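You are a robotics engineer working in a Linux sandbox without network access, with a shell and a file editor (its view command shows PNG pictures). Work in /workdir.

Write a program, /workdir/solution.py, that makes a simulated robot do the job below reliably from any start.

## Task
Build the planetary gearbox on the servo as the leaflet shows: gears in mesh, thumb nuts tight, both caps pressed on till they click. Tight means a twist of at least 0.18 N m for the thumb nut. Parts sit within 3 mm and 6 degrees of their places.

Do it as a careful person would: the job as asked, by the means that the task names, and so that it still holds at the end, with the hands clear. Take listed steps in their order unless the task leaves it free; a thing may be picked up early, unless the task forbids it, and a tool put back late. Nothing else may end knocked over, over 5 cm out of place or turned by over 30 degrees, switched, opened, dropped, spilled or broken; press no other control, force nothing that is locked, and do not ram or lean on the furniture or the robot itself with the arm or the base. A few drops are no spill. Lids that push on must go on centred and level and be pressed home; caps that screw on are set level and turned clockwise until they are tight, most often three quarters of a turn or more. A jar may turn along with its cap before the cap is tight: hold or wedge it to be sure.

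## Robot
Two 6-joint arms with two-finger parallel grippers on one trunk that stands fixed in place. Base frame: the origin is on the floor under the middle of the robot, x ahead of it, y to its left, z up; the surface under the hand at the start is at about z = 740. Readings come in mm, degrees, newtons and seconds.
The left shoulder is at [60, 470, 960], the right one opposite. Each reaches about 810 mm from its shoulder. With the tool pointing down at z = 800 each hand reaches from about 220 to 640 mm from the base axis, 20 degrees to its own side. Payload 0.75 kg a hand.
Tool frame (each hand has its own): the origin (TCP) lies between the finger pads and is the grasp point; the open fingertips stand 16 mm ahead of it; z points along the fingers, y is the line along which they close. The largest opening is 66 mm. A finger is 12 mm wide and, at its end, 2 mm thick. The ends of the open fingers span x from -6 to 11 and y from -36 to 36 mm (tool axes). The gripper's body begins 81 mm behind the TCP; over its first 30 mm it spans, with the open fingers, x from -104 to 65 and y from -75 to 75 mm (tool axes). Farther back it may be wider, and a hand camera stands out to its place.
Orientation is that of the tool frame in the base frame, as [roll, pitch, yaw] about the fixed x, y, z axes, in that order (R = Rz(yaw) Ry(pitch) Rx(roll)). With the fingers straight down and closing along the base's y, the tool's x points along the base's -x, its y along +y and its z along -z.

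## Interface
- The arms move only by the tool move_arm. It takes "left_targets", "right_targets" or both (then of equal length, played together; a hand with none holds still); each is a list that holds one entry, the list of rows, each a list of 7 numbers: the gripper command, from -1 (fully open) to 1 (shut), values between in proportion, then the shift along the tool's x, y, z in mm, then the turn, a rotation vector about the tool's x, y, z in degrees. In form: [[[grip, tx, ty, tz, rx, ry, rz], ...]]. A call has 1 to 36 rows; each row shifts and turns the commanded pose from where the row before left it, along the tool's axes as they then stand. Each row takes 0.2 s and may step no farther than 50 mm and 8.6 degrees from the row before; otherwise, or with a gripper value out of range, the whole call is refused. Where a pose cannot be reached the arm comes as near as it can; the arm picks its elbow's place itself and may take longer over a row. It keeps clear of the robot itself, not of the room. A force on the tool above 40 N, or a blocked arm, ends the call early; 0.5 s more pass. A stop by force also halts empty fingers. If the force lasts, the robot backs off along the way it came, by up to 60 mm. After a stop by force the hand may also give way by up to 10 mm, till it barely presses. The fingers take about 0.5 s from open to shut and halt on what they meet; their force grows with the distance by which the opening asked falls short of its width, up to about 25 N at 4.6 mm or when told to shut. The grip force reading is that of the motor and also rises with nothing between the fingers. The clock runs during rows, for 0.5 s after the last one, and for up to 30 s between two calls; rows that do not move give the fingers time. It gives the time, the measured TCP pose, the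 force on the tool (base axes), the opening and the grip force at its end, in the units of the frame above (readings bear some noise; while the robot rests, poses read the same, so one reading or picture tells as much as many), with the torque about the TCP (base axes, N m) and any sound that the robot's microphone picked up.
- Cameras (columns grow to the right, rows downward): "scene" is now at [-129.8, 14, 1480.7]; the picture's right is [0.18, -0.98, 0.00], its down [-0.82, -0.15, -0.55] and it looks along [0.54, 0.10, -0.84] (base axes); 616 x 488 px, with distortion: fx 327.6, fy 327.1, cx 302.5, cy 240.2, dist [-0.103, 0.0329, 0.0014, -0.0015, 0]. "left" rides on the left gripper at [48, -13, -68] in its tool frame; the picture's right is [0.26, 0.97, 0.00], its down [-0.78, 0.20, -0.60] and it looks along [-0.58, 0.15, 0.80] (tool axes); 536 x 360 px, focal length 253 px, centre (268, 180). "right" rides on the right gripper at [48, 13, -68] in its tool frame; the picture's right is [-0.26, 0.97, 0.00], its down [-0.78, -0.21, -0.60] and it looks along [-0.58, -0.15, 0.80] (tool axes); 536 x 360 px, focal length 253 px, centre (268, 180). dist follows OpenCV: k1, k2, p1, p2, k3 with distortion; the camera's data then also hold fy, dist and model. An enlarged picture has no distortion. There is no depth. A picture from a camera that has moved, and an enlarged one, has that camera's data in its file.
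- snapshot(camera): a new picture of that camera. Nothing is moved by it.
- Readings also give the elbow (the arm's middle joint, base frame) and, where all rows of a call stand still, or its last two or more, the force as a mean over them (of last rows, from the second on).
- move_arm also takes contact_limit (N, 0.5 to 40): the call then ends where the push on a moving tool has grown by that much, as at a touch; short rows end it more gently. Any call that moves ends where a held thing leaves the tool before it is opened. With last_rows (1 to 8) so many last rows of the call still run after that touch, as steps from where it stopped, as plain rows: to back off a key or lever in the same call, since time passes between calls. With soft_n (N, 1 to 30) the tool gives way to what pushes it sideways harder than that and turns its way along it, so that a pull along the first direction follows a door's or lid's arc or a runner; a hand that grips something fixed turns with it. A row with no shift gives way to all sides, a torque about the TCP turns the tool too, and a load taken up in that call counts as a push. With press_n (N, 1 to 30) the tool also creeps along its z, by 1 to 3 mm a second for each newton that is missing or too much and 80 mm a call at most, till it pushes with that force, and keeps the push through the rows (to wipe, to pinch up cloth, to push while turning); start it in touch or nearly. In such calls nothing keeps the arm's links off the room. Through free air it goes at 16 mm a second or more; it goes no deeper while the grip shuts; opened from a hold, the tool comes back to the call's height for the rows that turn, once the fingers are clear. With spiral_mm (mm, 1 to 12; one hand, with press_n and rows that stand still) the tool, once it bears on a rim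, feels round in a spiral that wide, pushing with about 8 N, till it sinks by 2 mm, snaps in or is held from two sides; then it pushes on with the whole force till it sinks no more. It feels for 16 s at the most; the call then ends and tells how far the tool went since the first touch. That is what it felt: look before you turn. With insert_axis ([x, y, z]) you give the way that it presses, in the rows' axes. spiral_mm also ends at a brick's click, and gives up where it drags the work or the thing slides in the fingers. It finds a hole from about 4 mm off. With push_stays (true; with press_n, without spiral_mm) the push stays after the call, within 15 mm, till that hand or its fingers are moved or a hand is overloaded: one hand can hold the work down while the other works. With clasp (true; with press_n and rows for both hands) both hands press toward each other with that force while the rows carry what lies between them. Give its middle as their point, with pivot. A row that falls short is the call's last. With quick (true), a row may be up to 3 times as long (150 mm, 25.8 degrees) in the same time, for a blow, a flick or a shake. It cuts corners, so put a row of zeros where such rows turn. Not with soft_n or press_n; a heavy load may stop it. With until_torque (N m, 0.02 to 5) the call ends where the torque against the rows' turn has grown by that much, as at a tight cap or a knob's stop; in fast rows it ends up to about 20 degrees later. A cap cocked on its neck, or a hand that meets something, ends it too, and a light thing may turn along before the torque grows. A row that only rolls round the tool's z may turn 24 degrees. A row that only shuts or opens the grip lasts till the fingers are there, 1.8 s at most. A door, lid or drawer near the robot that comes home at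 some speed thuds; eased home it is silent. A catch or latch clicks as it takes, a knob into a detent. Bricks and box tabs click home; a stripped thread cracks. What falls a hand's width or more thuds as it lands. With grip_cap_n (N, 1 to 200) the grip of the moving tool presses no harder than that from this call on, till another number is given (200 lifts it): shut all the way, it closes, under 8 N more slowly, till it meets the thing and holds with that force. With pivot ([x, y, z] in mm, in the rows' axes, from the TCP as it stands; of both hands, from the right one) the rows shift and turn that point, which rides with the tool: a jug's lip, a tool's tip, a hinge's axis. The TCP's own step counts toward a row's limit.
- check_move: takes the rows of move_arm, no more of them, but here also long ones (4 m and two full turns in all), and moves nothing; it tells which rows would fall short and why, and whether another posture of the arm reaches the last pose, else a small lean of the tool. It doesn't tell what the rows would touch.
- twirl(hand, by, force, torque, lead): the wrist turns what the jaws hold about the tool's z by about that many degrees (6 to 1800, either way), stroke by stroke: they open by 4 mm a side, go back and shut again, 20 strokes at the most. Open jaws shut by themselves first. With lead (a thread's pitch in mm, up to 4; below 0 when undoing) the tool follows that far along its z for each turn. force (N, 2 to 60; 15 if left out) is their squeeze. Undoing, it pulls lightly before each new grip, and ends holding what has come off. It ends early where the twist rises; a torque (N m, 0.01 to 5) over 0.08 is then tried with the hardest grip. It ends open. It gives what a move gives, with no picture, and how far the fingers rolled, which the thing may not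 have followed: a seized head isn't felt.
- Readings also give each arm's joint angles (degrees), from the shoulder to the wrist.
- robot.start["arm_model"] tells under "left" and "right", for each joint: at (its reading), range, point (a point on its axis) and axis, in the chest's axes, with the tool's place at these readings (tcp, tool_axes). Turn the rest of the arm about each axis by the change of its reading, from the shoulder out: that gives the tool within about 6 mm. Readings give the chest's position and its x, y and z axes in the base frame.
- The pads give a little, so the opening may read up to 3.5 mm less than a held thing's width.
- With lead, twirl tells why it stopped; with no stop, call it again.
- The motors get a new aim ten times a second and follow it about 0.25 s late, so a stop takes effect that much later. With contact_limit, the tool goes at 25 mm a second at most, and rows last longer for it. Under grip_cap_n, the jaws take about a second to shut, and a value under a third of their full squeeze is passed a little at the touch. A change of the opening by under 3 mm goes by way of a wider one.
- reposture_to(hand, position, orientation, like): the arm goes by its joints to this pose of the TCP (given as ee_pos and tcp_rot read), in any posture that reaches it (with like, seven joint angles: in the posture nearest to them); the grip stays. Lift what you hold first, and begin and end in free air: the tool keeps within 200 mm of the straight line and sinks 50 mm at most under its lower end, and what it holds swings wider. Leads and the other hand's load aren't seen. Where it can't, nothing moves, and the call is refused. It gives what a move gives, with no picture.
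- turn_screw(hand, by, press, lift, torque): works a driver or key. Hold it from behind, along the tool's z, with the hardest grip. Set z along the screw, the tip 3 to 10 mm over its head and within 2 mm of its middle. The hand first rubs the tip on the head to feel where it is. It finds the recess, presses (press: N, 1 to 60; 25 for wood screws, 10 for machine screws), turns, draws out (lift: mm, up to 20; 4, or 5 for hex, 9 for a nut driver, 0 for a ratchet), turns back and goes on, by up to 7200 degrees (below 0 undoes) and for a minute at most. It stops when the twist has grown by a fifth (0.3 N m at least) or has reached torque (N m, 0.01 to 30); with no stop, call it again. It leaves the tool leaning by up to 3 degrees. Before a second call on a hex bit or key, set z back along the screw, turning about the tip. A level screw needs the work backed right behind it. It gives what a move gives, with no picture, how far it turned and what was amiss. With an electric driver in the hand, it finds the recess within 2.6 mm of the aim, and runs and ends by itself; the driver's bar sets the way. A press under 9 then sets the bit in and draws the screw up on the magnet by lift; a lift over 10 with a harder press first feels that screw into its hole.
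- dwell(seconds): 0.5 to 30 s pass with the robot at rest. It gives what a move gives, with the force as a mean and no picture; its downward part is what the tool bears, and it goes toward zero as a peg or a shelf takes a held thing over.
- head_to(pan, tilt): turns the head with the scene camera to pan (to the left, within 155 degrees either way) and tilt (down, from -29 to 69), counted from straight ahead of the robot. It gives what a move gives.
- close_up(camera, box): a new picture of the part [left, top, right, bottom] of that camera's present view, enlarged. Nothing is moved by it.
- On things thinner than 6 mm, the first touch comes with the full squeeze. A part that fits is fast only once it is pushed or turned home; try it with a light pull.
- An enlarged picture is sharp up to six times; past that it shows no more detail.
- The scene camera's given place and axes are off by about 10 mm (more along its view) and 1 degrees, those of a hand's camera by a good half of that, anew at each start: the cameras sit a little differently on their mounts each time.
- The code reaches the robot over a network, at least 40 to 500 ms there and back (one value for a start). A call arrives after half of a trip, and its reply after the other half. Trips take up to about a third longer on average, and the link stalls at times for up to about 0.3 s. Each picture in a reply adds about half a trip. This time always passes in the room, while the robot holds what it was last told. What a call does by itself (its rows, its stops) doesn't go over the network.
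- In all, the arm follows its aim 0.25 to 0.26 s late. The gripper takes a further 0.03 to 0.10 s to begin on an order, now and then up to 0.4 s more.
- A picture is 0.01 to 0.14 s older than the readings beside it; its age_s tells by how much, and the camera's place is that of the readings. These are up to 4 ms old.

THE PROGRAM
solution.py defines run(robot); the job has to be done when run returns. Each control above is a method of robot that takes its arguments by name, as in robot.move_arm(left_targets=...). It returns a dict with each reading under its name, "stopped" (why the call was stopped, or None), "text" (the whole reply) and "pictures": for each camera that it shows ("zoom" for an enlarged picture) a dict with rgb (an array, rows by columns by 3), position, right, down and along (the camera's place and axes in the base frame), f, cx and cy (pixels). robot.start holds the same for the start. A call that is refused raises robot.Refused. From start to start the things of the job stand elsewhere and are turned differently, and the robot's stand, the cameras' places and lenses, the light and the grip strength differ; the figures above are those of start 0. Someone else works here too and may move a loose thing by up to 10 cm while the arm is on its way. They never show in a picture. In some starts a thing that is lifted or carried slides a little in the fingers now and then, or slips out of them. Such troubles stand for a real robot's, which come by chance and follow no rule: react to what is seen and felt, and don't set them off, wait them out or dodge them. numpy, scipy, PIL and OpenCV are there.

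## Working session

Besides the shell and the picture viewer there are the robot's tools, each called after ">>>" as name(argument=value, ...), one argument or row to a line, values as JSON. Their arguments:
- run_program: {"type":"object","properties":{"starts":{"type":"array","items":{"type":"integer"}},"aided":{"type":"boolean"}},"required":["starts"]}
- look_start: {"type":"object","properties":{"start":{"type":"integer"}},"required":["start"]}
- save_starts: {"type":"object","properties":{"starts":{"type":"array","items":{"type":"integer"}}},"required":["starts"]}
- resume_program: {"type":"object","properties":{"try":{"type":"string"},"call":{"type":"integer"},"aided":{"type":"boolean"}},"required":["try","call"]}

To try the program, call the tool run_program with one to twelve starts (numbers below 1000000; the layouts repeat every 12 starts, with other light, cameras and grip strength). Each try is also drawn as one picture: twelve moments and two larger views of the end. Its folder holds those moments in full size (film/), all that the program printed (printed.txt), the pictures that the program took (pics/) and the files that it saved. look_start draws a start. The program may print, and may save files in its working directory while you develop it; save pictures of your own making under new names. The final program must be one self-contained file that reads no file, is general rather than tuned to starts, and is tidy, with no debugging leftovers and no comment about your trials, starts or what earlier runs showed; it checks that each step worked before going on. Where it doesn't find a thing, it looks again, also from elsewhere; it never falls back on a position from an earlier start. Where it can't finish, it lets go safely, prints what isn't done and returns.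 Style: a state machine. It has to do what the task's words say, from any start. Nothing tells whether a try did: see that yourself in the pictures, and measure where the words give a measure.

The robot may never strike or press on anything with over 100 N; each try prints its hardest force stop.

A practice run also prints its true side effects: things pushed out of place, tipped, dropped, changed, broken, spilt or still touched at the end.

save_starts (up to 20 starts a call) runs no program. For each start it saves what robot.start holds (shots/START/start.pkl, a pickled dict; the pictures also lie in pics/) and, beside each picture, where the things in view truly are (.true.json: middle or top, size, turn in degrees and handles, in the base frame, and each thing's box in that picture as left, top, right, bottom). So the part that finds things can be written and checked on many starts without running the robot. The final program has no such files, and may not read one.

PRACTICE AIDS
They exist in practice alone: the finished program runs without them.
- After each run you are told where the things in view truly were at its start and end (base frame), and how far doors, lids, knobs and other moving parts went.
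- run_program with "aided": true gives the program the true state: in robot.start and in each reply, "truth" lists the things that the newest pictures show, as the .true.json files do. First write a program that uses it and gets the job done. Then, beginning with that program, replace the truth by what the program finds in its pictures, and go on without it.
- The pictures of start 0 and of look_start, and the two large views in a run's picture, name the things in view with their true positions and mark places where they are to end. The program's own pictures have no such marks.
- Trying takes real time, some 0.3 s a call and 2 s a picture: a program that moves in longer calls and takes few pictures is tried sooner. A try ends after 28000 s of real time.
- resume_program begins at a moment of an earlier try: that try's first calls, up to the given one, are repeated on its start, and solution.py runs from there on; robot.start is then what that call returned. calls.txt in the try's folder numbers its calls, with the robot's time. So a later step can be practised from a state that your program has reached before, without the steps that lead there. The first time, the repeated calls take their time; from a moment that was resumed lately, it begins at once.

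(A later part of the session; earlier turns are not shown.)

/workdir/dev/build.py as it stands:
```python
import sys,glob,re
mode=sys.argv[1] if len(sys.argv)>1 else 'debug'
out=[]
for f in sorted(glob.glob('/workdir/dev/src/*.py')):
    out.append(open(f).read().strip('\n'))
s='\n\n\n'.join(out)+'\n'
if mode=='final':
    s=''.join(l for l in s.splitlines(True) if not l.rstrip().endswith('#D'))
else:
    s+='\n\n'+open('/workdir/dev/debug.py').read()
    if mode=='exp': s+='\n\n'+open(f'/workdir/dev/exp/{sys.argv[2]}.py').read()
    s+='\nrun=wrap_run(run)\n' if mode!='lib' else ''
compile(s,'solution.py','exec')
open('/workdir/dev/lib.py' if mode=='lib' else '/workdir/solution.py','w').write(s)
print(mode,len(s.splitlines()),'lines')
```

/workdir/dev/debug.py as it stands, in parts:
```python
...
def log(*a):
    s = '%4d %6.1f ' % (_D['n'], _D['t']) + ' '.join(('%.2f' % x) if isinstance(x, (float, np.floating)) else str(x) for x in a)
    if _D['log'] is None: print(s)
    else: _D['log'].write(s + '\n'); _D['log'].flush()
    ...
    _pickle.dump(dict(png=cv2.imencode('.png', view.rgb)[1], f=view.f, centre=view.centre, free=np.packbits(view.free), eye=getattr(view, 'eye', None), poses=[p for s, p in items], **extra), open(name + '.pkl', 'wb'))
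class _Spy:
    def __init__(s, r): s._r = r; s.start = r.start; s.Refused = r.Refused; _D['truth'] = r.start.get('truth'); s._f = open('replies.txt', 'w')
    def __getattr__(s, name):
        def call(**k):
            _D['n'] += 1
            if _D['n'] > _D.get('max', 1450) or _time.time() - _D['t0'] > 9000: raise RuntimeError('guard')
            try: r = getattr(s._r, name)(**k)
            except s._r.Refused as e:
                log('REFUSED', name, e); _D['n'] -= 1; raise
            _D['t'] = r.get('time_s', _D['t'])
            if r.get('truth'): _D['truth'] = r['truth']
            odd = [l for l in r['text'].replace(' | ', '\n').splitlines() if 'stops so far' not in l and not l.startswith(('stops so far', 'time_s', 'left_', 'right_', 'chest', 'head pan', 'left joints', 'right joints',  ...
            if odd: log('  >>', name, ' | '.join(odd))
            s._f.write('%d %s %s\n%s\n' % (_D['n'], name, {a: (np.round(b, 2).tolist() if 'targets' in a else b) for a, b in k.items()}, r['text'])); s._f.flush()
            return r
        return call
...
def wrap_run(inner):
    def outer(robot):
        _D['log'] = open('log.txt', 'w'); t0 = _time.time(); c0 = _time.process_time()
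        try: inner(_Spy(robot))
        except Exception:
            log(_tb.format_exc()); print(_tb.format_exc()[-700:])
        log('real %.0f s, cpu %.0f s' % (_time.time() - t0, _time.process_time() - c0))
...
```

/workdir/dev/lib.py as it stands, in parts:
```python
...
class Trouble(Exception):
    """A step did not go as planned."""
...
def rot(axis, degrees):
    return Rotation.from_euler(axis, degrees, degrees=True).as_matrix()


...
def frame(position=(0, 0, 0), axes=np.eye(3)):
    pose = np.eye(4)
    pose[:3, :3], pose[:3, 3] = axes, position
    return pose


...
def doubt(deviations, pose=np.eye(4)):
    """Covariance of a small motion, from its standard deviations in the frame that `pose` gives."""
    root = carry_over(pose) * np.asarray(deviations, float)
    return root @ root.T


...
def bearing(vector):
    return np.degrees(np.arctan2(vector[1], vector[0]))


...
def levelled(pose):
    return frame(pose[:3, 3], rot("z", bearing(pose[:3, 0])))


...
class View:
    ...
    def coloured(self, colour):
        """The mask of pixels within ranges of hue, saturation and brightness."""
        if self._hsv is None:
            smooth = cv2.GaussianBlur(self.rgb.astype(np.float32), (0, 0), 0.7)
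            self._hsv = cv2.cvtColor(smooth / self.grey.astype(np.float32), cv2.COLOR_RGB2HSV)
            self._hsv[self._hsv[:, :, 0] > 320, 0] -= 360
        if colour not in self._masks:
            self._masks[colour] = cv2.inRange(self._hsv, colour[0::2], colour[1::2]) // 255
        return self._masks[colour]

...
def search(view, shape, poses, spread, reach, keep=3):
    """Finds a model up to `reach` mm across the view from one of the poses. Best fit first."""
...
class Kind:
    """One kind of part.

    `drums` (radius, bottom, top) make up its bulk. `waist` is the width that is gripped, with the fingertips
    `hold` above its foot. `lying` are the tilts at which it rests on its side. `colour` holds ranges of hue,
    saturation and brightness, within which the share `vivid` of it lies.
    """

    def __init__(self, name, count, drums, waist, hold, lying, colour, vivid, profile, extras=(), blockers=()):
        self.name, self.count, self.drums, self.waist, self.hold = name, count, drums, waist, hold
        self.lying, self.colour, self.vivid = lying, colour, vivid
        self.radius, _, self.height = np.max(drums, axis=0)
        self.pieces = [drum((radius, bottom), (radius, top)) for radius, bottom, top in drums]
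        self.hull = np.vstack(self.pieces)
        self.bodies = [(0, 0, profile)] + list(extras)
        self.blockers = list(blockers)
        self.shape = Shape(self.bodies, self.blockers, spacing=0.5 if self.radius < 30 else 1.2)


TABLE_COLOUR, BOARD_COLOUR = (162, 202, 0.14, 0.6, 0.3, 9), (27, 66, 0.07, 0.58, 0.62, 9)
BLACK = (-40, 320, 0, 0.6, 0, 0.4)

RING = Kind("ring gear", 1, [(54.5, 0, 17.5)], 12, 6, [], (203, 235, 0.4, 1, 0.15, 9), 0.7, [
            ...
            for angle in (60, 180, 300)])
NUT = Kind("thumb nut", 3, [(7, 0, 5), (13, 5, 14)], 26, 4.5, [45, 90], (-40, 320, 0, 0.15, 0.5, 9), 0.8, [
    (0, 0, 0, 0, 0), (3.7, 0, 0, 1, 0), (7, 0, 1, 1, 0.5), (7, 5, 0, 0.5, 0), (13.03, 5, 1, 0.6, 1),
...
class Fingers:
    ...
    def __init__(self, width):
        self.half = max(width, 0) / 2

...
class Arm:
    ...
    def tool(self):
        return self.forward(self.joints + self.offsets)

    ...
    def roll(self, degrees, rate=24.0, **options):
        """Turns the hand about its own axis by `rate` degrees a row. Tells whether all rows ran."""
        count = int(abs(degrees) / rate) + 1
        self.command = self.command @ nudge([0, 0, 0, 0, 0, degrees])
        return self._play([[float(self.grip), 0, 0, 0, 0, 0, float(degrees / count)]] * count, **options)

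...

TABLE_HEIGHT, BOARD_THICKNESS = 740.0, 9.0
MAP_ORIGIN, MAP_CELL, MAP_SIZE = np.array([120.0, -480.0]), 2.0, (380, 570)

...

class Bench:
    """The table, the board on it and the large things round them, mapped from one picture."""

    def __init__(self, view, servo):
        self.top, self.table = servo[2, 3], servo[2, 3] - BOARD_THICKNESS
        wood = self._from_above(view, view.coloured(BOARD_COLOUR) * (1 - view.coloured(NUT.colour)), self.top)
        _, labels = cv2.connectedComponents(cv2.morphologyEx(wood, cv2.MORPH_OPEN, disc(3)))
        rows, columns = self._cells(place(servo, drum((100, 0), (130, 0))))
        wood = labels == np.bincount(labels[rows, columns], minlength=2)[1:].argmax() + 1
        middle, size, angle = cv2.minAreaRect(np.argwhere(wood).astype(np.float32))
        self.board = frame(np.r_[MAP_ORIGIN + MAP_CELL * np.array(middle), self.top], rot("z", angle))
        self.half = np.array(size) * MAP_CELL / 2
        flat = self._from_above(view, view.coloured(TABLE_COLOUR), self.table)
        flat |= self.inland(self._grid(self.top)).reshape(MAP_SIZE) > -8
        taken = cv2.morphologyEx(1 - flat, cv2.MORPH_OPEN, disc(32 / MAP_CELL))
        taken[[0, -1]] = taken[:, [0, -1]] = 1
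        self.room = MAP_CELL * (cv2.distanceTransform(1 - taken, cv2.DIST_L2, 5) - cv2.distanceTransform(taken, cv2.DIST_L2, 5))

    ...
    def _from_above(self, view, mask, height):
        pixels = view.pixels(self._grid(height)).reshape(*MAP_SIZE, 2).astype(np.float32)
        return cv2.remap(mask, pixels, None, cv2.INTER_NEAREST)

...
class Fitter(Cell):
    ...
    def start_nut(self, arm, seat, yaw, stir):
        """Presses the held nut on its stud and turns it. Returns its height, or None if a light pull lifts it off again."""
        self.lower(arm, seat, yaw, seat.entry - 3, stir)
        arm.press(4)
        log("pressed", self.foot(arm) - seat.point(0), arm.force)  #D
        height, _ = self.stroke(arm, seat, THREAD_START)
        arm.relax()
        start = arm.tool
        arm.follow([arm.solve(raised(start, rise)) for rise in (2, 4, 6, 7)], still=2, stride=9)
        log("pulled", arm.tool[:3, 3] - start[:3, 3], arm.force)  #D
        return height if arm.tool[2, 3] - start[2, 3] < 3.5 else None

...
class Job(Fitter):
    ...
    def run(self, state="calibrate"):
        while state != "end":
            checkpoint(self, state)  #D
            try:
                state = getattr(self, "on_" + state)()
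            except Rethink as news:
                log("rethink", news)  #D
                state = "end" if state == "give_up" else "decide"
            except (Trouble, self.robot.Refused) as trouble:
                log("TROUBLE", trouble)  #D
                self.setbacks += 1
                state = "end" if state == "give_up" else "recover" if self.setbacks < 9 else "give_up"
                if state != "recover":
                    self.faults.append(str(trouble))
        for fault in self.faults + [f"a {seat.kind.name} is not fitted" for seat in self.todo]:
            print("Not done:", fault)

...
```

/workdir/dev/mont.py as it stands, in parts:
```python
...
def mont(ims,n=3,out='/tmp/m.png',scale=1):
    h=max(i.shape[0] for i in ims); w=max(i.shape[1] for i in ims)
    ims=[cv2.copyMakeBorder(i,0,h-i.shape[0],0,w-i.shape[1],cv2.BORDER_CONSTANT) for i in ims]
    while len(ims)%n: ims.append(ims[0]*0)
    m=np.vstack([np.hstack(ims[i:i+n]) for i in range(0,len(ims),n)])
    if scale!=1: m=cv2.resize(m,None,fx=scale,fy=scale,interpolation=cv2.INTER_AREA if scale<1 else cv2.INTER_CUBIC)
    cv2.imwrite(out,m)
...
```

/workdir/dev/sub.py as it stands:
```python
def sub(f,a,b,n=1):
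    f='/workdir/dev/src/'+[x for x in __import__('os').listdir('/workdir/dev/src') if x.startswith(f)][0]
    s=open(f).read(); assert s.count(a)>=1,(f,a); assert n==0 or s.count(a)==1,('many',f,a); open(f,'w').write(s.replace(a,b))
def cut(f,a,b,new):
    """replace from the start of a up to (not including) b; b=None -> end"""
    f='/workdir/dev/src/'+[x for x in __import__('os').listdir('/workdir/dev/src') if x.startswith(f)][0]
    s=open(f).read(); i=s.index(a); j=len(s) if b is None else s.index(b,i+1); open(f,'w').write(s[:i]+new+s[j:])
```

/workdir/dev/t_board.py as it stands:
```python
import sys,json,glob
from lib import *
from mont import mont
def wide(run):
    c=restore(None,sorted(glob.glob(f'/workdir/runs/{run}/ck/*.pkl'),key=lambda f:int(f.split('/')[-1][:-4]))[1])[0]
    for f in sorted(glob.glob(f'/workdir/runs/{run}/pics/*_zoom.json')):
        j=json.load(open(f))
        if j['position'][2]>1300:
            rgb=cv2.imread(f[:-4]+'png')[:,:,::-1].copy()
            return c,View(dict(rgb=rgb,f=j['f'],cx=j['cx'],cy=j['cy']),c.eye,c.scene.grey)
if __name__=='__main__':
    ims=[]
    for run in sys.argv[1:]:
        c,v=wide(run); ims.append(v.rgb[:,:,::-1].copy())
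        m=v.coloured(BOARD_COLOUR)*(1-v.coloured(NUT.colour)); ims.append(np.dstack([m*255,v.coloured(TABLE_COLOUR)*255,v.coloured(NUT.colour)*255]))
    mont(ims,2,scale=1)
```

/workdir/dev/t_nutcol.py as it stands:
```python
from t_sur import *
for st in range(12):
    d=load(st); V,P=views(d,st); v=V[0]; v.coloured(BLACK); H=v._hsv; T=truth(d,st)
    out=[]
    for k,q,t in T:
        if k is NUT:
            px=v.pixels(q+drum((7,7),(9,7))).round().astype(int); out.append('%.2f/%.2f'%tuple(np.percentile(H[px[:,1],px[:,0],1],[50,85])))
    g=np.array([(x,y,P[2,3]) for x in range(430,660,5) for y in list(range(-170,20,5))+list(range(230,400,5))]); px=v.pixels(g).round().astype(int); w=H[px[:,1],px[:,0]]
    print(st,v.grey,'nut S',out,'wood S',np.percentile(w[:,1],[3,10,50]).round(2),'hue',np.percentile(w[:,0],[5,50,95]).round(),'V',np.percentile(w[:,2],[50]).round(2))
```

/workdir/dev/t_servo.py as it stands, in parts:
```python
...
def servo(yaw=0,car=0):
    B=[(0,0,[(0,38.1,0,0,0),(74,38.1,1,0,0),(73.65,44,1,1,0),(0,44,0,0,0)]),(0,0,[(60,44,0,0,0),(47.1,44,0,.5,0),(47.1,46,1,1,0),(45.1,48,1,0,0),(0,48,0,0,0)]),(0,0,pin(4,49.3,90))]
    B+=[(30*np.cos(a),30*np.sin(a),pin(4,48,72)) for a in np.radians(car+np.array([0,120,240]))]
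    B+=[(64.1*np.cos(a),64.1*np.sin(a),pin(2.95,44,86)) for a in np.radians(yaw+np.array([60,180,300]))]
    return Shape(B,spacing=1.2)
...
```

```bash
cd /workdir/dev; python3 build.py lib; python3 t_board.py 022_start7 022_start2; cat t_col.py | head -30; python3 t_nutcol.py
```

```text
lib 2033 lines
from d6 import *
C=pickle.load(open('cal6.pkl','rb')); K={k.name.split()[-1] if 'gear' not in k.name else k.name.split()[0]:k for k in (RING,BUSH,PLANET,SUN,MAGNET,SLEEVE,COVER,NUT)}
def kind(n):
    for k in (RING,BUSH,PLANET,SUN,MAGNET,SLEEVE,NUT,ENCODER):
        if k.name==n: return k
    return COVER if 'cover' in n else None
def truth(d,st):
    S=[t for t in d['start']['truth'] if 'servo' in t['name']][0]; P=C[st]['servo']
    dy=wrap(bearing(P[:3,0])-S['yaw']-90,120); M=frame(P[:3,3],rot('z',dy))@inv(frame(np.array(S['centre'])-[0,0,45]))
    out=[]
    for t in d['start']['truth']+d['truth']:
        k=kind(t['name']); p=place(M,t['centre'])
        if k and not any(norm(p-q)<3 for _,q,_ in out): out.append((k,p,t))
    return out
if __name__=='__main__':
  stats={}
  for st in range(12):
    d=load(st); H=C[st]['head']; P=C[st]['servo']; V=[View(p) for p in d['scene'][1:]]
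    def samp(v,pts):
        px=v.project(place(inv(H),pts)); px=px[v.usable(px)].round().astype(int); return v.rgb[px[:,1],px[:,0]].astype(float)
    ring=lambda r,z:np.array([[*polar(r,a),z] for a in range(0,360,6)])
    white=np.median(samp(V[0],place(P,ring(60,44))),0); car=np.median(samp(V[0],place(P,ring(40,48))),0)
    def hsv(c): return cv2.cvtColor((c/white).astype('f4')[None],cv2.COLOR_RGB2HSV)[0]
    wood=np.median(samp(V[0],place(P,ring(130,0))),0); teal=np.median(samp(V[0],np.array([[300,y,738] for y in range(-200,400,10)])),0)
    print(st,white,car,'wood',hsv(wood[None])[0],'teal',hsv(teal[None])[0])
    for k,p,t in truth(d,st):
        v=min(V[1:],key=lambda v:norm(v.project(place(inv(H),p[None]))[0]-[308,244]))
        if k is RING: c=samp(v,p+ring(51,8))
        else:
            r={BUSH:4,PLANET:9,SUN:8,MAGNET:6,SLEEVE:5,NUT:9,COVER:14}[k]; c=samp(v,p+np.vstack([ring(r,k.height*.1),ring(r/2,0)]))
0 [157.5 158.  156. ] nut S ['0.01/0.02', '0.02/0.03'] wood S [0.15 0.31 0.37] hue [ 32.  35. 218.] V [1.14]
1 [143.  141.5 142.5] nut S ['0.02/0.03', '0.02/0.03'] wood S [0.23 0.31 0.38] hue [ 32.  36. 217.] V [1.17]
2 [161. 149. 138.] nut S ['0.02/0.02', '0.05/0.05'] wood S [0.23 0.31 0.38] hue [ 33.  37. 218.] V [1.14]
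3 [175.5 168.  165.5] nut S ['0.03/0.04', '0.01/0.03'] wood S [0.18 0.3  0.36] hue [ 34.  36. 219.] V [1.14]
4 [219.  185.5 165. ] nut S ['0.03/0.04', '0.09/0.10'] wood S [0.18 0.2  0.31] hue [ 35.  41. 217.] V [1.14]
5 [168. 175. 173.] nut S ['0.01/0.02', '0.02/0.02'] wood S [0.18 0.3  0.37] hue [ 33.  36. 217.] V [1.15]
6 [176.  178.  180.5] nut S ['0.02/0.02', '0.01/0.02'] wood S [0.16 0.3  0.36] hue [ 33.  36. 218.] V [1.14]
7 [254. 253. 246.] nut S ['0.06/0.11', '0.03/0.03', '0.03/0.03'] wood S [0.09 0.14 0.27] hue [ 30.  55. 218.] V [1.]
8 [162.5 164.  171.5] nut S ['0.01/0.02', '0.02/0.03'] wood S [0.24 0.3  0.36] hue [ 34.  36. 217.] V [1.16]
9 [184.5 181.5 174. ] nut S ['0.04/0.05', '0.04/0.04'] wood S [0.2  0.24 0.33] hue [ 34.  39. 217.] V [1.12]
10 [154.  170.  177.5] nut S ['0.01/0.01', '0.01/0.02'] wood S [0.18 0.31 0.36] hue [ 32.  35. 217.] V [1.16]
11 [203.  197.5 182. ] nut S ['0.03/0.03', '0.03/0.04'] wood S [0.2  0.23 0.32] hue [ 35.  40. 217.] V [1.14]
```

View /tmp/m.png

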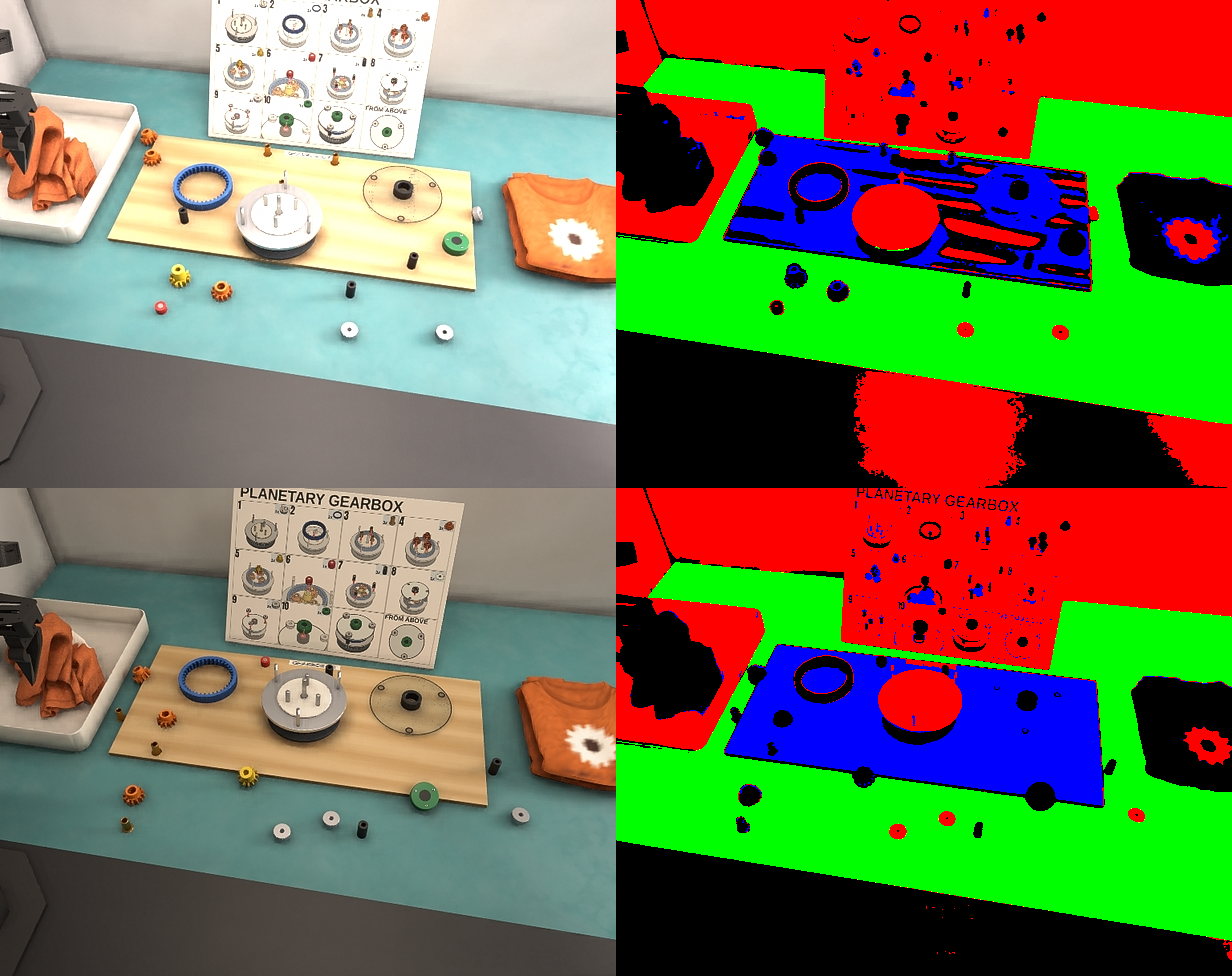

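>>> save_starts(
  starts=[100,101,102,103,104,105,106,107,108,109,110,111,112,113,114,115,116,117,118,119],
)

```text
shots/100: start.pkl, pics/000_scene.true.json, pics/000_right.true.json, pics/000_left.true.json
shots/101: start.pkl, pics/000_scene.true.json, pics/000_right.true.json, pics/000_left.true.json
shots/102: start.pkl, pics/000_scene.true.json, pics/000_right.true.json, pics/000_left.true.json
shots/103: start.pkl, pics/000_scene.true.json, pics/000_right.true.json, pics/000_left.true.json
shots/104: start.pkl, pics/000_scene.true.json, pics/000_right.true.json, pics/000_left.true.json
shots/105: start.pkl, pics/000_scene.true.json, pics/000_right.true.json, pics/000_left.true.json
shots/106: start.pkl, pics/000_scene.true.json, pics/000_right.true.json, pics/000_left.true.json
shots/107: start.pkl, pics/000_scene.true.json, pics/000_right.true.json, pics/000_left.true.json
shots/108: start.pkl, pics/000_scene.true.json, pics/000_right.true.json, pics/000_left.true.json
shots/109: start.pkl, pics/000_scene.true.json, pics/000_right.true.json, pics/000_left.true.json
shots/110: start.pkl, pics/000_scene.true.json, pics/000_right.true.json, pics/000_left.true.json
shots/111: start.pkl, pics/000_scene.true.json, pics/000_right.true.json, pics/000_left.true.json
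shots/112: start.pkl, pics/000_scene.true.json, pics/000_right.true.json, pics/000_left.true.json
shots/113: start.pkl, pics/000_scene.true.json, pics/000_right.true.json, pics/000_left.true.json
shots/114: start.pkl, pics/000_scene.true.json, pics/000_right.true.json, pics/000_left.true.json
shots/115: start.pkl, pics/000_scene.true.json, pics/000_right.true.json, pics/000_left.true.json
shots/116: start.pkl, pics/000_scene.true.json, pics/000_right.true.json, pics/000_left.true.json
shots/117: start.pkl, pics/000_scene.true.json, pics/000_right.true.json, pics/000_left.true.json
shots/118: start.pkl, pics/000_scene.true.json, pics/000_right.true.json, pics/000_left.true.json
shots/119: start.pkl, pics/000_scene.true.json, pics/000_right.true.json, pics/000_left.true.json
```

>>> save_starts(
  starts=[120,121,122,123,124,125,126,127,128,129,130,131,132,133,134,135,136,137,138,139],
)

```text
shots/120: start.pkl, pics/000_scene.true.json, pics/000_right.true.json, pics/000_left.true.json
shots/121: start.pkl, pics/000_scene.true.json, pics/000_right.true.json, pics/000_left.true.json
shots/122: start.pkl, pics/000_scene.true.json, pics/000_right.true.json, pics/000_left.true.json
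shots/123: start.pkl, pics/000_scene.true.json, pics/000_right.true.json, pics/000_left.true.json
shots/124: start.pkl, pics/000_scene.true.json, pics/000_right.true.json, pics/000_left.true.json
shots/125: start.pkl, pics/000_scene.true.json, pics/000_right.true.json, pics/000_left.true.json
shots/126: start.pkl, pics/000_scene.true.json, pics/000_right.true.json, pics/000_left.true.json
shots/127: start.pkl, pics/000_scene.true.json, pics/000_right.true.json, pics/000_left.true.json
shots/128: start.pkl, pics/000_scene.true.json, pics/000_right.true.json, pics/000_left.true.json
shots/129: start.pkl, pics/000_scene.true.json, pics/000_right.true.json, pics/000_left.true.json
shots/130: start.pkl, pics/000_scene.true.json, pics/000_right.true.json, pics/000_left.true.json
shots/131: start.pkl, pics/000_scene.true.json, pics/000_right.true.json, pics/000_left.true.json
shots/132: start.pkl, pics/000_scene.true.json, pics/000_right.true.json, pics/000_left.true.json
shots/133: start.pkl, pics/000_scene.true.json, pics/000_right.true.json, pics/000_left.true.json
shots/134: start.pkl, pics/000_scene.true.json, pics/000_right.true.json, pics/000_left.true.json
shots/135: start.pkl, pics/000_scene.true.json, pics/000_right.true.json, pics/000_left.true.json
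shots/136: start.pkl, pics/000_scene.true.json, pics/000_right.true.json, pics/000_left.true.json
shots/137: start.pkl, pics/000_scene.true.json, pics/000_right.true.json, pics/000_left.true.json
shots/138: start.pkl, pics/000_scene.true.json, pics/000_right.true.json, pics/000_left.true.json
shots/139: start.pkl, pics/000_scene.true.json, pics/000_right.true.json, pics/000_left.true.json
```

```bash
cd /workdir/dev; cat mont.py; cat > /tmp/a.py <<'E'
import cv2,glob,numpy as np
from mont import mont
ims=[]
for s in range(100,140):
    im=cv2.imread(f'/workdir/shots/{s}/pics/000_scene.png'); im=im[60:330,100:520].copy(); cv2.putText(im,str(s),(4,24),0,.9,(0,0,255),2); ims.append(im)
mont(ims,7,scale=.55)
E
PYTHONPATH=. python3 /tmp/a.py
```

```text
import pickle,cv2,sys,numpy as np
def mont(ims,n=3,out='/tmp/m.png',scale=1):
    h=max(i.shape[0] for i in ims); w=max(i.shape[1] for i in ims)
    ims=[cv2.copyMakeBorder(i,0,h-i.shape[0],0,w-i.shape[1],cv2.BORDER_CONSTANT) for i in ims]
    while len(ims)%n: ims.append(ims[0]*0)
    m=np.vstack([np.hstack(ims[i:i+n]) for i in range(0,len(ims),n)])
    if scale!=1: m=cv2.resize(m,None,fx=scale,fy=scale,interpolation=cv2.INTER_AREA if scale<1 else cv2.INTER_CUBIC)
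    cv2.imwrite(out,m)
def lab(rgb,t):
    im=np.ascontiguousarray(rgb[:,:,::-1]); cv2.putText(im,str(t),(4,14),0,.5,(0,255,255),1); return im
def plot(x,y,c=None,title='',W=400,H=260,line=False):
    x=np.asarray(x,float); y=np.asarray(y,float); im=np.full((H,W,3),255,'u1'); c=np.zeros(len(x),int) if c is None else np.asarray(c).astype(int)
    x0,x1,y0,y1=x.min(),x.max()+1e-6,y.min(),y.max()+1e-6; U=lambda v:int(45+(v-x0)/(x1-x0)*(W-55)); V=lambda v:int(H-20-(v-y0)/(y1-y0)*(H-40))
    for v in np.linspace(y0,y1,6): cv2.line(im,(45,V(v)),(W,V(v)),(225,225,225)); cv2.putText(im,'%.2f'%v,(0,V(v)+4),0,.38,(0,0,0))
    for v in np.linspace(x0,x1,5): cv2.putText(im,'%.4g'%v,(U(v)-15,H-4),0,.38,(0,0,0))
    cols=[(0,0,0),(0,0,255),(0,160,0),(200,0,200),(0,160,220),(160,160,0),(255,0,0)]
    for k,(a,b,cc) in enumerate(zip(x,y,c)):
        cv2.circle(im,(U(a),V(b)),2,cols[cc%7 if cc>=0 else cc],-1)
        if line and k and c[k-1]==cc: cv2.line(im,(U(a),V(b)),(U(x[k-1]),V(y[k-1])),cols[cc%7])
    cv2.putText(im,title,(60,12),0,.45,(0,0,0)); return im
Traceback (most recent call last):
  File "/tmp/a.py", line 1, in <module>
    import cv2,glob,numpy as np
ModuleNotFoundError: No module named 'cv2'
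```

View /tmp/m.png

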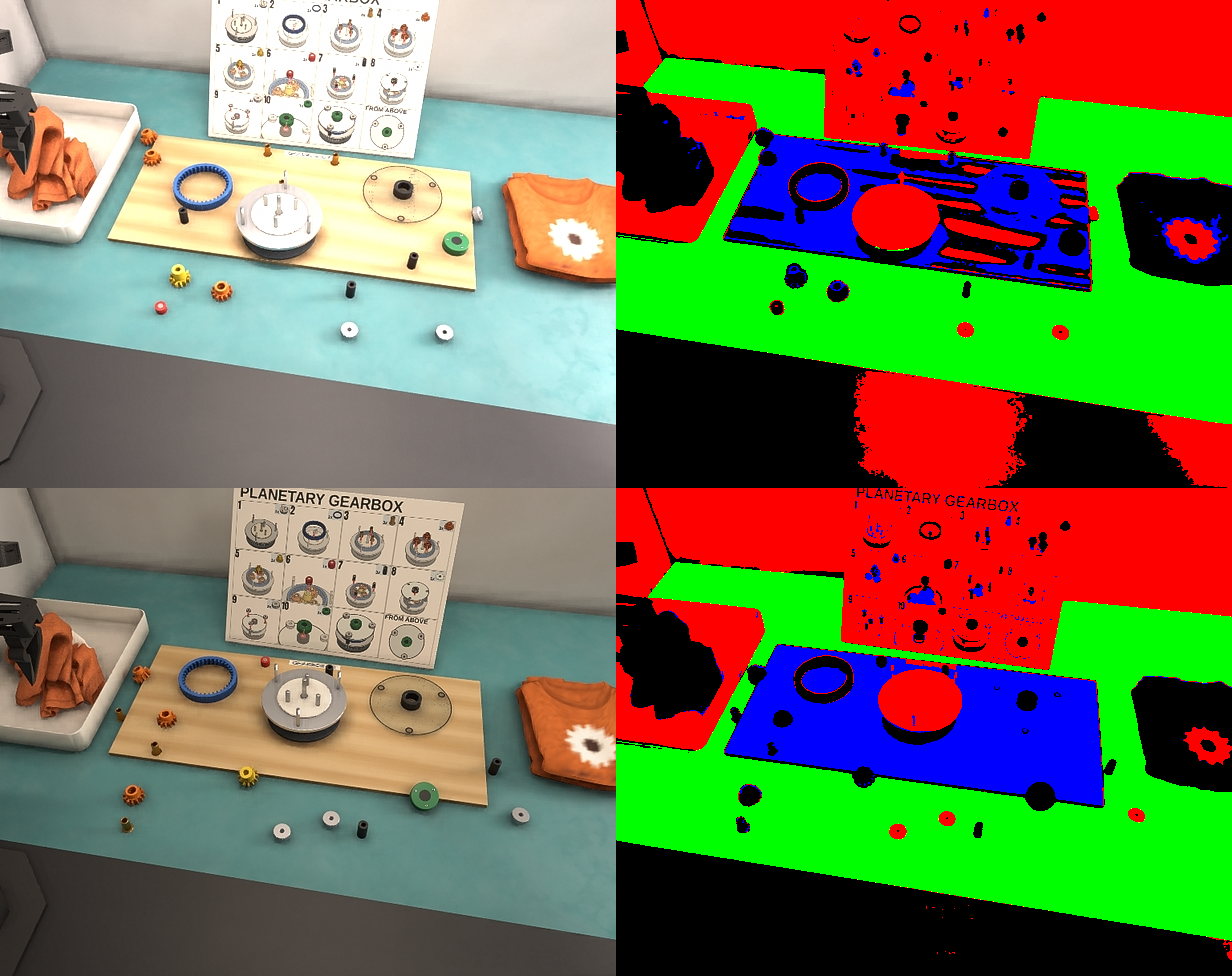

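```bash
cd /workdir/dev; echo $PYTHONPATH; cat > py.sh <<'E'
#!/bin/bash
cd /workdir/dev; PYTHONPATH=$PYTHONPATH:/workdir/dev python3 "$@"
E
chmod +x py.sh; ./py.sh /tmp/a.py
```

```text
(no output)
```

View /tmp/m.png

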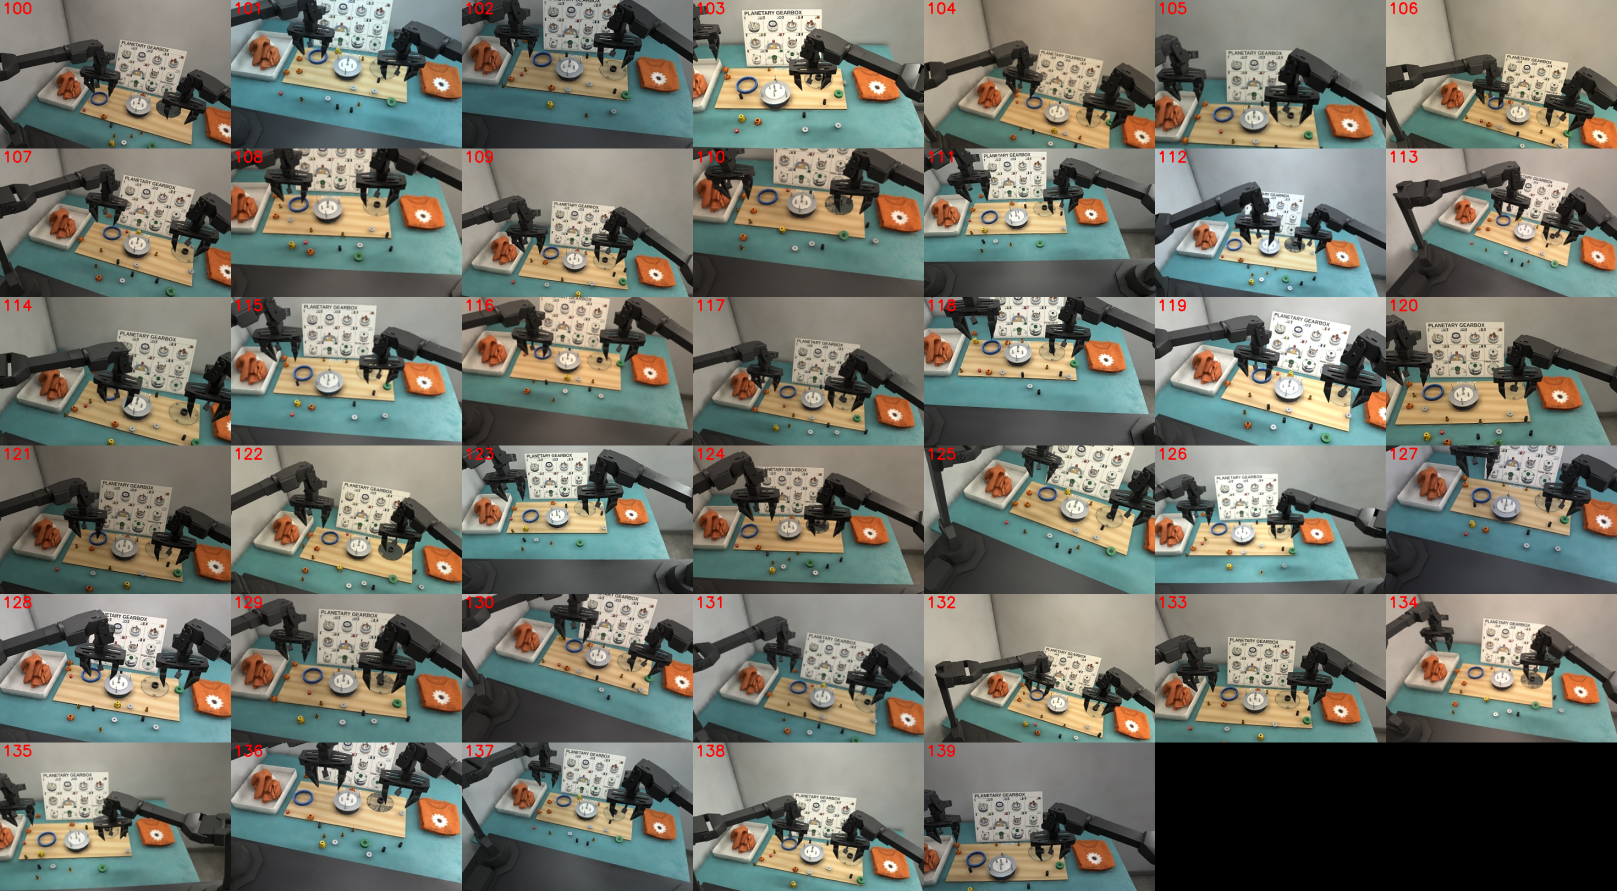

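```bash
cd /workdir/dev; cat > /tmp/e.py <<'E'
from sub import *
sub('60','''TABLE_HEIGHT, BOARD_THICKNESS = 740.0, 9.0
''','''TABLE_HEIGHT, BOARD_THICKNESS, BOARD_HALF = 740.0, 9.0, np.array([140.0, 315.0])
''')
sub('60','''class Bench:
''','''class Board:
    """The edges of the board, with the origin in the middle of its top."""

    def edges(self, eye):
        corners = np.c_[BOARD_HALF * [(1, 1), (-1, 1), (-1, -1), (1, -1)], np.zeros(4)]
        found = []
        for a, b in zip(corners, np.roll(corners, -1, axis=0)):
            points = np.linspace(a, b, 60)[2:-2]
            facing = np.cross(b - a, eye - a)[2] < 0
            for drop, weight in ((0, 0.4), (BOARD_THICKNESS, 1.0)) if facing else ((0, 1.0),):
                found.append((points - (0, 0, drop), np.tile((b - a) / norm(b - a), (len(points), 1)), np.full(len(points), weight)))
        return [np.concatenate(part) for part in zip(*found)]


class Bench:
''')
cut('60','''        wood = self._from_above(view, view.coloured(BOARD''','''        flat = self._from''','''        poses = [inv(view.eye) @ frame(servo[:3, 3], rot("z", yaw)) for yaw in range(-90, 90, 2)]
        fit = search(view, Board(), poses, doubt([100, 100, 1, 0.1, 0.1, 3]), 150, 6)[0]
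        log("board", fit.score, fit.share, (view.eye @ fit.pose)[:3, 3], bearing((view.eye @ fit.pose)[:3, 0]))  #D
        if fit.score < 0.35:
            raise Trouble("the board is not to be seen")
        self.board = levelled(view.eye @ fit.pose)
        self.board[2, 3] = self.top
''')
sub('60','self.half','BOARD_HALF',0)
sub('30','''TABLE_COLOUR, BOARD_COLOUR = (162, 202, 0.14, 0.6, 0.3, 9), (27, 66, 0.07, 0.58, 0.62, 9)
BLACK = (-40, 320, 0, 0.6, 0, 0.4)
''','''TABLE_COLOUR = (162, 202, 0.14, 0.6, 0.3, 9)
BLACK = (-40, 320, 0, 0.6, 0, 0.4)
WHITE = (-40, 320, 0, 0.07, 0.5, 9, -40, 20, 0, 0.15, 0.5, 9, 80, 320, 0, 0.15, 0.5, 9)
''')
sub('30','(-40, 320, 0, 0.15, 0.5, 9), 0.8, [','WHITE, 0.8, [')
sub('30','''`colour` holds ranges of hue,
    saturation and brightness, within which''','''`colour` holds one or more sets of
    ranges of hue, saturation and brightness, within which''')
sub('20','''            self._masks[colour] = cv2.inRange(self._hsv, colour[0::2], colour[1::2]) // 255
''','''            self._masks[colour] = np.bitwise_or.reduce([cv2.inRange(self._hsv, *ranges.T) for ranges in np.reshape(colour, (-1, 3, 2))]) // 255
''')
sub('20','within ranges of hue, saturation and brightness.','within one of some sets of ranges of hue, saturation and brightness.')
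E
./py.sh /tmp/e.py; python3 build.py lib; sed -i 's/B.half,/bearing(B.board[:3,0]).round(1),/' t_sur.py; python3 t_sur.py
```

```text
lib 2048 lines
   0    0.0 board 0.94 1.00 [539.21 126.2  745.82] 0.48
0 t 4.2 85 19 board [539. 126. 745.] 0.5 miss []
     [thumb nut [441. -96. 752.] 0.68 lean 0] [thumb nut [744. 276. 743.] 0.33 lean 0] [thumb nut [ 939. -363.  744.] 0.26 lean 0]
   0    0.0 board 0.93 1.00 [553.49 115.18 746.41] 0.99
1 t 3.9 75 18 board [553. 115. 746.] 1.0 miss []
     spacer [542.0, -188.0] e3.1 s0.73 lean 0/0; [thumb nut [ 925. -129.  744.] 0.29 lean 0]
   0    0.0 board 0.93 1.00 [537.29 113.1  746.59] -0.66
2 t 5.0 89 17 board [537. 113. 746.] -0.7 miss []
     planet [585.0, 443.0] e8.1 s0.47 lean 0/25; sun [386.0, 188.0] e4.5 s0.40 lean 1/20;
   0    0.0 board 0.94 1.00 [542.17 118.46 746.1 ] 0.10
3 t 5.0 90 18 board [542. 118. 746.] 0.1 miss []
     [thumb nut [ 431. -176.  753.] 0.63 lean 0] [thumb nut [ 942. -368.  744.] 0.28 lean 0]
   0    0.0 board 0.96 1.00 [547.61 118.29 747.34] -0.31
4 t 4.1 71 17 board [548. 118. 747.] -0.3 miss []
     [thumb nut [275. -36. 745.] 0.75 lean 0] spacer [381.0, 228.0] e8.7 s0.26 lean 0/90;
   0    0.0 board 0.92 1.00 [539.11 122.8  747.36] 0.31
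5 t 3.7 76 18 board [539. 123. 747.] 0.3 miss []
     [thumb nut [427.  72. 754.] 0.66 lean 0] [thumb nut [732. 299. 745.] 0.32 lean 0]
   0    0.0 board 0.89 1.00 [523.56 114.42 745.71] -0.85
6 t 6.7 97 18 board [524. 114. 746.] -0.8 miss []
     [thumb nut [399. 105. 752.] 0.72 lean 0] [thumb nut [716. 240. 743.] 0.25 lean 0]
   0    0.0 board 0.93 0.99 [561.41 116.89 747.26] 0.16
7 t 4.7 94 16 board [561. 117. 747.] 0.2 miss ['flanged bush']
     [flanged bush [681. 199. 758.] 0.71 lean 0] planet [682.0, 445.0] e6.8 s0.55 lean 0/17; [thumb nut [ 944. -401.  745.] 0.27 lean 0]
   0    0.0 board 0.91 1.00 [540.06 120.48 745.01] -0.33
8 t 5.1 94 19 board [540. 120. 745.] -0.3 miss []
     [thumb nut [662. 147. 752.] 0.27 lean 0] [thumb nut [ 935. -107.  743.] 0.25 lean 0]
   0    0.0 board 0.93 1.00 [541.63 121.99 746.77] 0.11
9 t 4.9 88 17 board [542. 122. 747.] 0.1 miss []
     spacer [677.0, 91.0] e13.6 s0.81 lean 0/0; [thumb nut [420. 103. 753.] 0.69 lean 0] planet [405.0, 445.0] e8.6 s0.53 lean 0/23;
   0    0.0 board 0.91 1.00 [540.33 121.08 746.67] 0.23
10 t 5.6 96 18 board [540. 121. 746.] 0.2 miss []
     [thumb nut [ 414. -152.  753.] 0.70 lean 0] [thumb nut [727. 232. 745.] 0.31 lean 0]
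   0    0.0 board 0.90 1.00 [538.45 119.68 746.13] -0.17
11 t 5.6 90 17 board [538. 120. 746.] -0.2 miss []
     planet [498.0, 444.0] e9.2 s0.43 lean 0/24;
```

```bash
cd /workdir/dev; cat > /tmp/e.py <<'E'
from sub import *
sub('60','taken[[0, -1]] = taken[:, [0, -1]] = 1','taken = np.pad(taken[8:-8, 8:-8], 8, constant_values=1)')
sub('85','return height if arm.tool[2, 3] - start[2, 3] < 3.5 else None','return height if arm.tool[2, 3] - start[2, 3] < 4.8 else None')
E
./py.sh /tmp/e.py; cat > /tmp/a.py <<'E'
import cv2,glob,numpy as np
from mont import mont
R=[]
for s in list(range(12))+list(range(100,140)):
    r=[]
    for c in ('scene','left','right'):
        im=cv2.imread(f'/workdir/shots/{s}/pics/000_{c}.png'); r.append(((im>=252).any(2).mean()*100, (im>=252).all(2).mean()*100, np.percentile(im.max(2),90)))
    R.append((s,np.array(r)))
for k,c in enumerate(('scene','left','right')):
    o=sorted(R,key=lambda x:-x[1][k,0]); print(c,[(s,r[k].round(0).tolist()) for s,r in o[:8]],'darkest',[(s,r[k,2]) for s,r in sorted(R,key=lambda x:x[1][k,2])[:4]])
o=sorted(R,key=lambda x:-x[1][1,0]); ims=[]
for s,r in o[:4]+sorted(R,key=lambda x:x[1][1,2])[:2]:
    im=cv2.imread(f'/workdir/shots/{s}/pics/000_left.png'); cv2.putText(im,str(s),(4,24),0,.9,(0,0,255),2); ims.append(im)
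mont(ims,3,scale=.9)
E
./py.sh /tmp/a.py
```

```text
scene [(7, [7.0, 1.0, 244.0]), (119, [5.0, 2.0, 219.0]), (103, [3.0, 0.0, 197.0]), (126, [3.0, 1.0, 198.0]), (4, [3.0, 0.0, 222.0]), (134, [1.0, 0.0, 200.0]), (132, [1.0, 0.0, 188.0]), (112, [1.0, 0.0, 204.0])] darkest [(121, np.float64(125.0)), (139, np.float64(138.0)), (102, np.float64(140.0)), (117, np.float64(151.0))]
left [(130, [39.0, 16.0, 255.0]), (115, [20.0, 4.0, 255.0]), (138, [14.0, 0.0, 254.0]), (11, [14.0, 0.0, 254.0]), (4, [13.0, 0.0, 254.0]), (126, [13.0, 2.0, 254.0]), (113, [12.0, 1.0, 254.0]), (134, [7.0, 0.0, 245.0])] darkest [(107, np.float64(148.0)), (118, np.float64(157.0)), (110, np.float64(169.0)), (101, np.float64(170.0))]
right [(122, [14.0, 0.0, 254.0]), (136, [10.0, 0.0, 251.0]), (108, [9.0, 0.0, 249.0]), (10, [6.0, 0.0, 237.0]), (116, [5.0, 0.0, 235.0]), (134, [3.0, 0.0, 243.0]), (121, [2.0, 0.0, 237.0]), (132, [2.0, 0.0, 240.0])] darkest [(102, np.float64(154.0)), (2, np.float64(173.0)), (114, np.float64(173.0)), (137, np.float64(178.0))]
```

View /tmp/m.png

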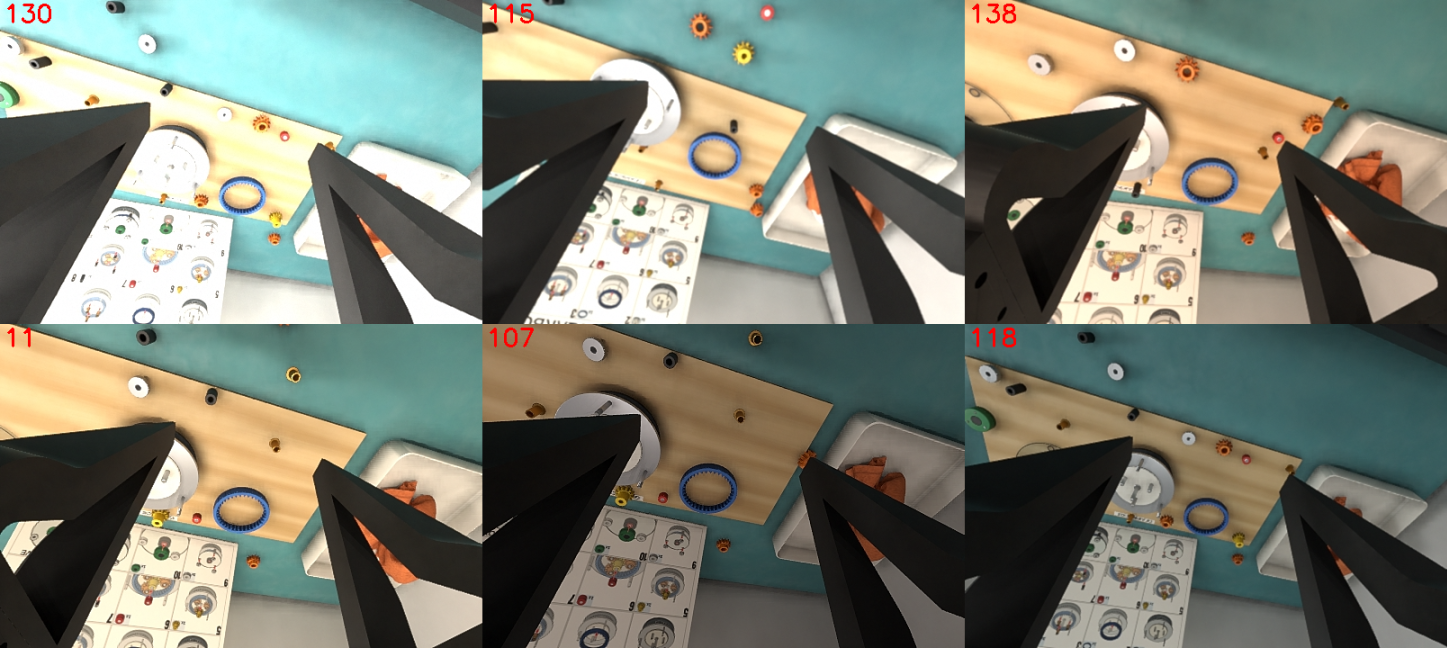

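```bash
cd /workdir/dev; cat > /tmp/e.py <<'E'
from sub import *
sub('90','''            except (Trouble, self.robot.Refused) as trouble:
                log("TROUBLE", trouble)  #D
''','''            except Exception as trouble:
                log("TROUBLE", trouble if isinstance(trouble, Trouble) else _tb.format_exc())  #D
''')
E
./py.sh /tmp/e.py
sed -i "s/raise RuntimeError('guard')/raise _Guard()/; s/> 9000/> 11000/; s/^class _Spy:/class _Guard(BaseException): pass\nclass _Spy:/; s/        except Exception:\$/        except (Exception, _Guard):/" debug.py; grep -n "Guard" debug.py; for d in ../runs/021* ../runs/022*; do tail -1 $d/log.txt; done; python3 build.py debug; grep -c "" ../runs/021_start13/log.txt; awk '{print $2}' ../runs/021_start13/calls.txt | sort | uniq -c | sort -rn | head; head -5 ../runs/021_start13/calls.txt | cut -c1-200
```

```text
21:class _Guard(BaseException): pass
27:            if _D['n'] > _D.get('max', 1450) or _time.time() - _D['t0'] > 11000: raise _Guard()
62:        except (Exception, _Guard):
 844 1376.3 real 3138 s, cpu 69 s
1753 3163.0 real 8282 s, cpu 173 s
 303  402.0 real 751 s, cpu 39 s
 892 1389.1 real 2500 s, cpu 78 s
 209  378.9 real 662 s, cpu 23 s
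 207  365.3 real 640 s, cpu 21 s
  69  104.0 real 138 s, cpu 12 s
debug 2051 lines
1050
      1 997.6
      1 991.4
      1 99.1
      1 989.2
      1 988.0
      1 986.7
      1 983.4
      1 982.8
      1 982.5
      1 981.5
1 0.9 s reposture_to
2 2.3 s move_arm
3 2.6 s close_up
4 4.2 s move_arm
5 4.5 s close_up
```

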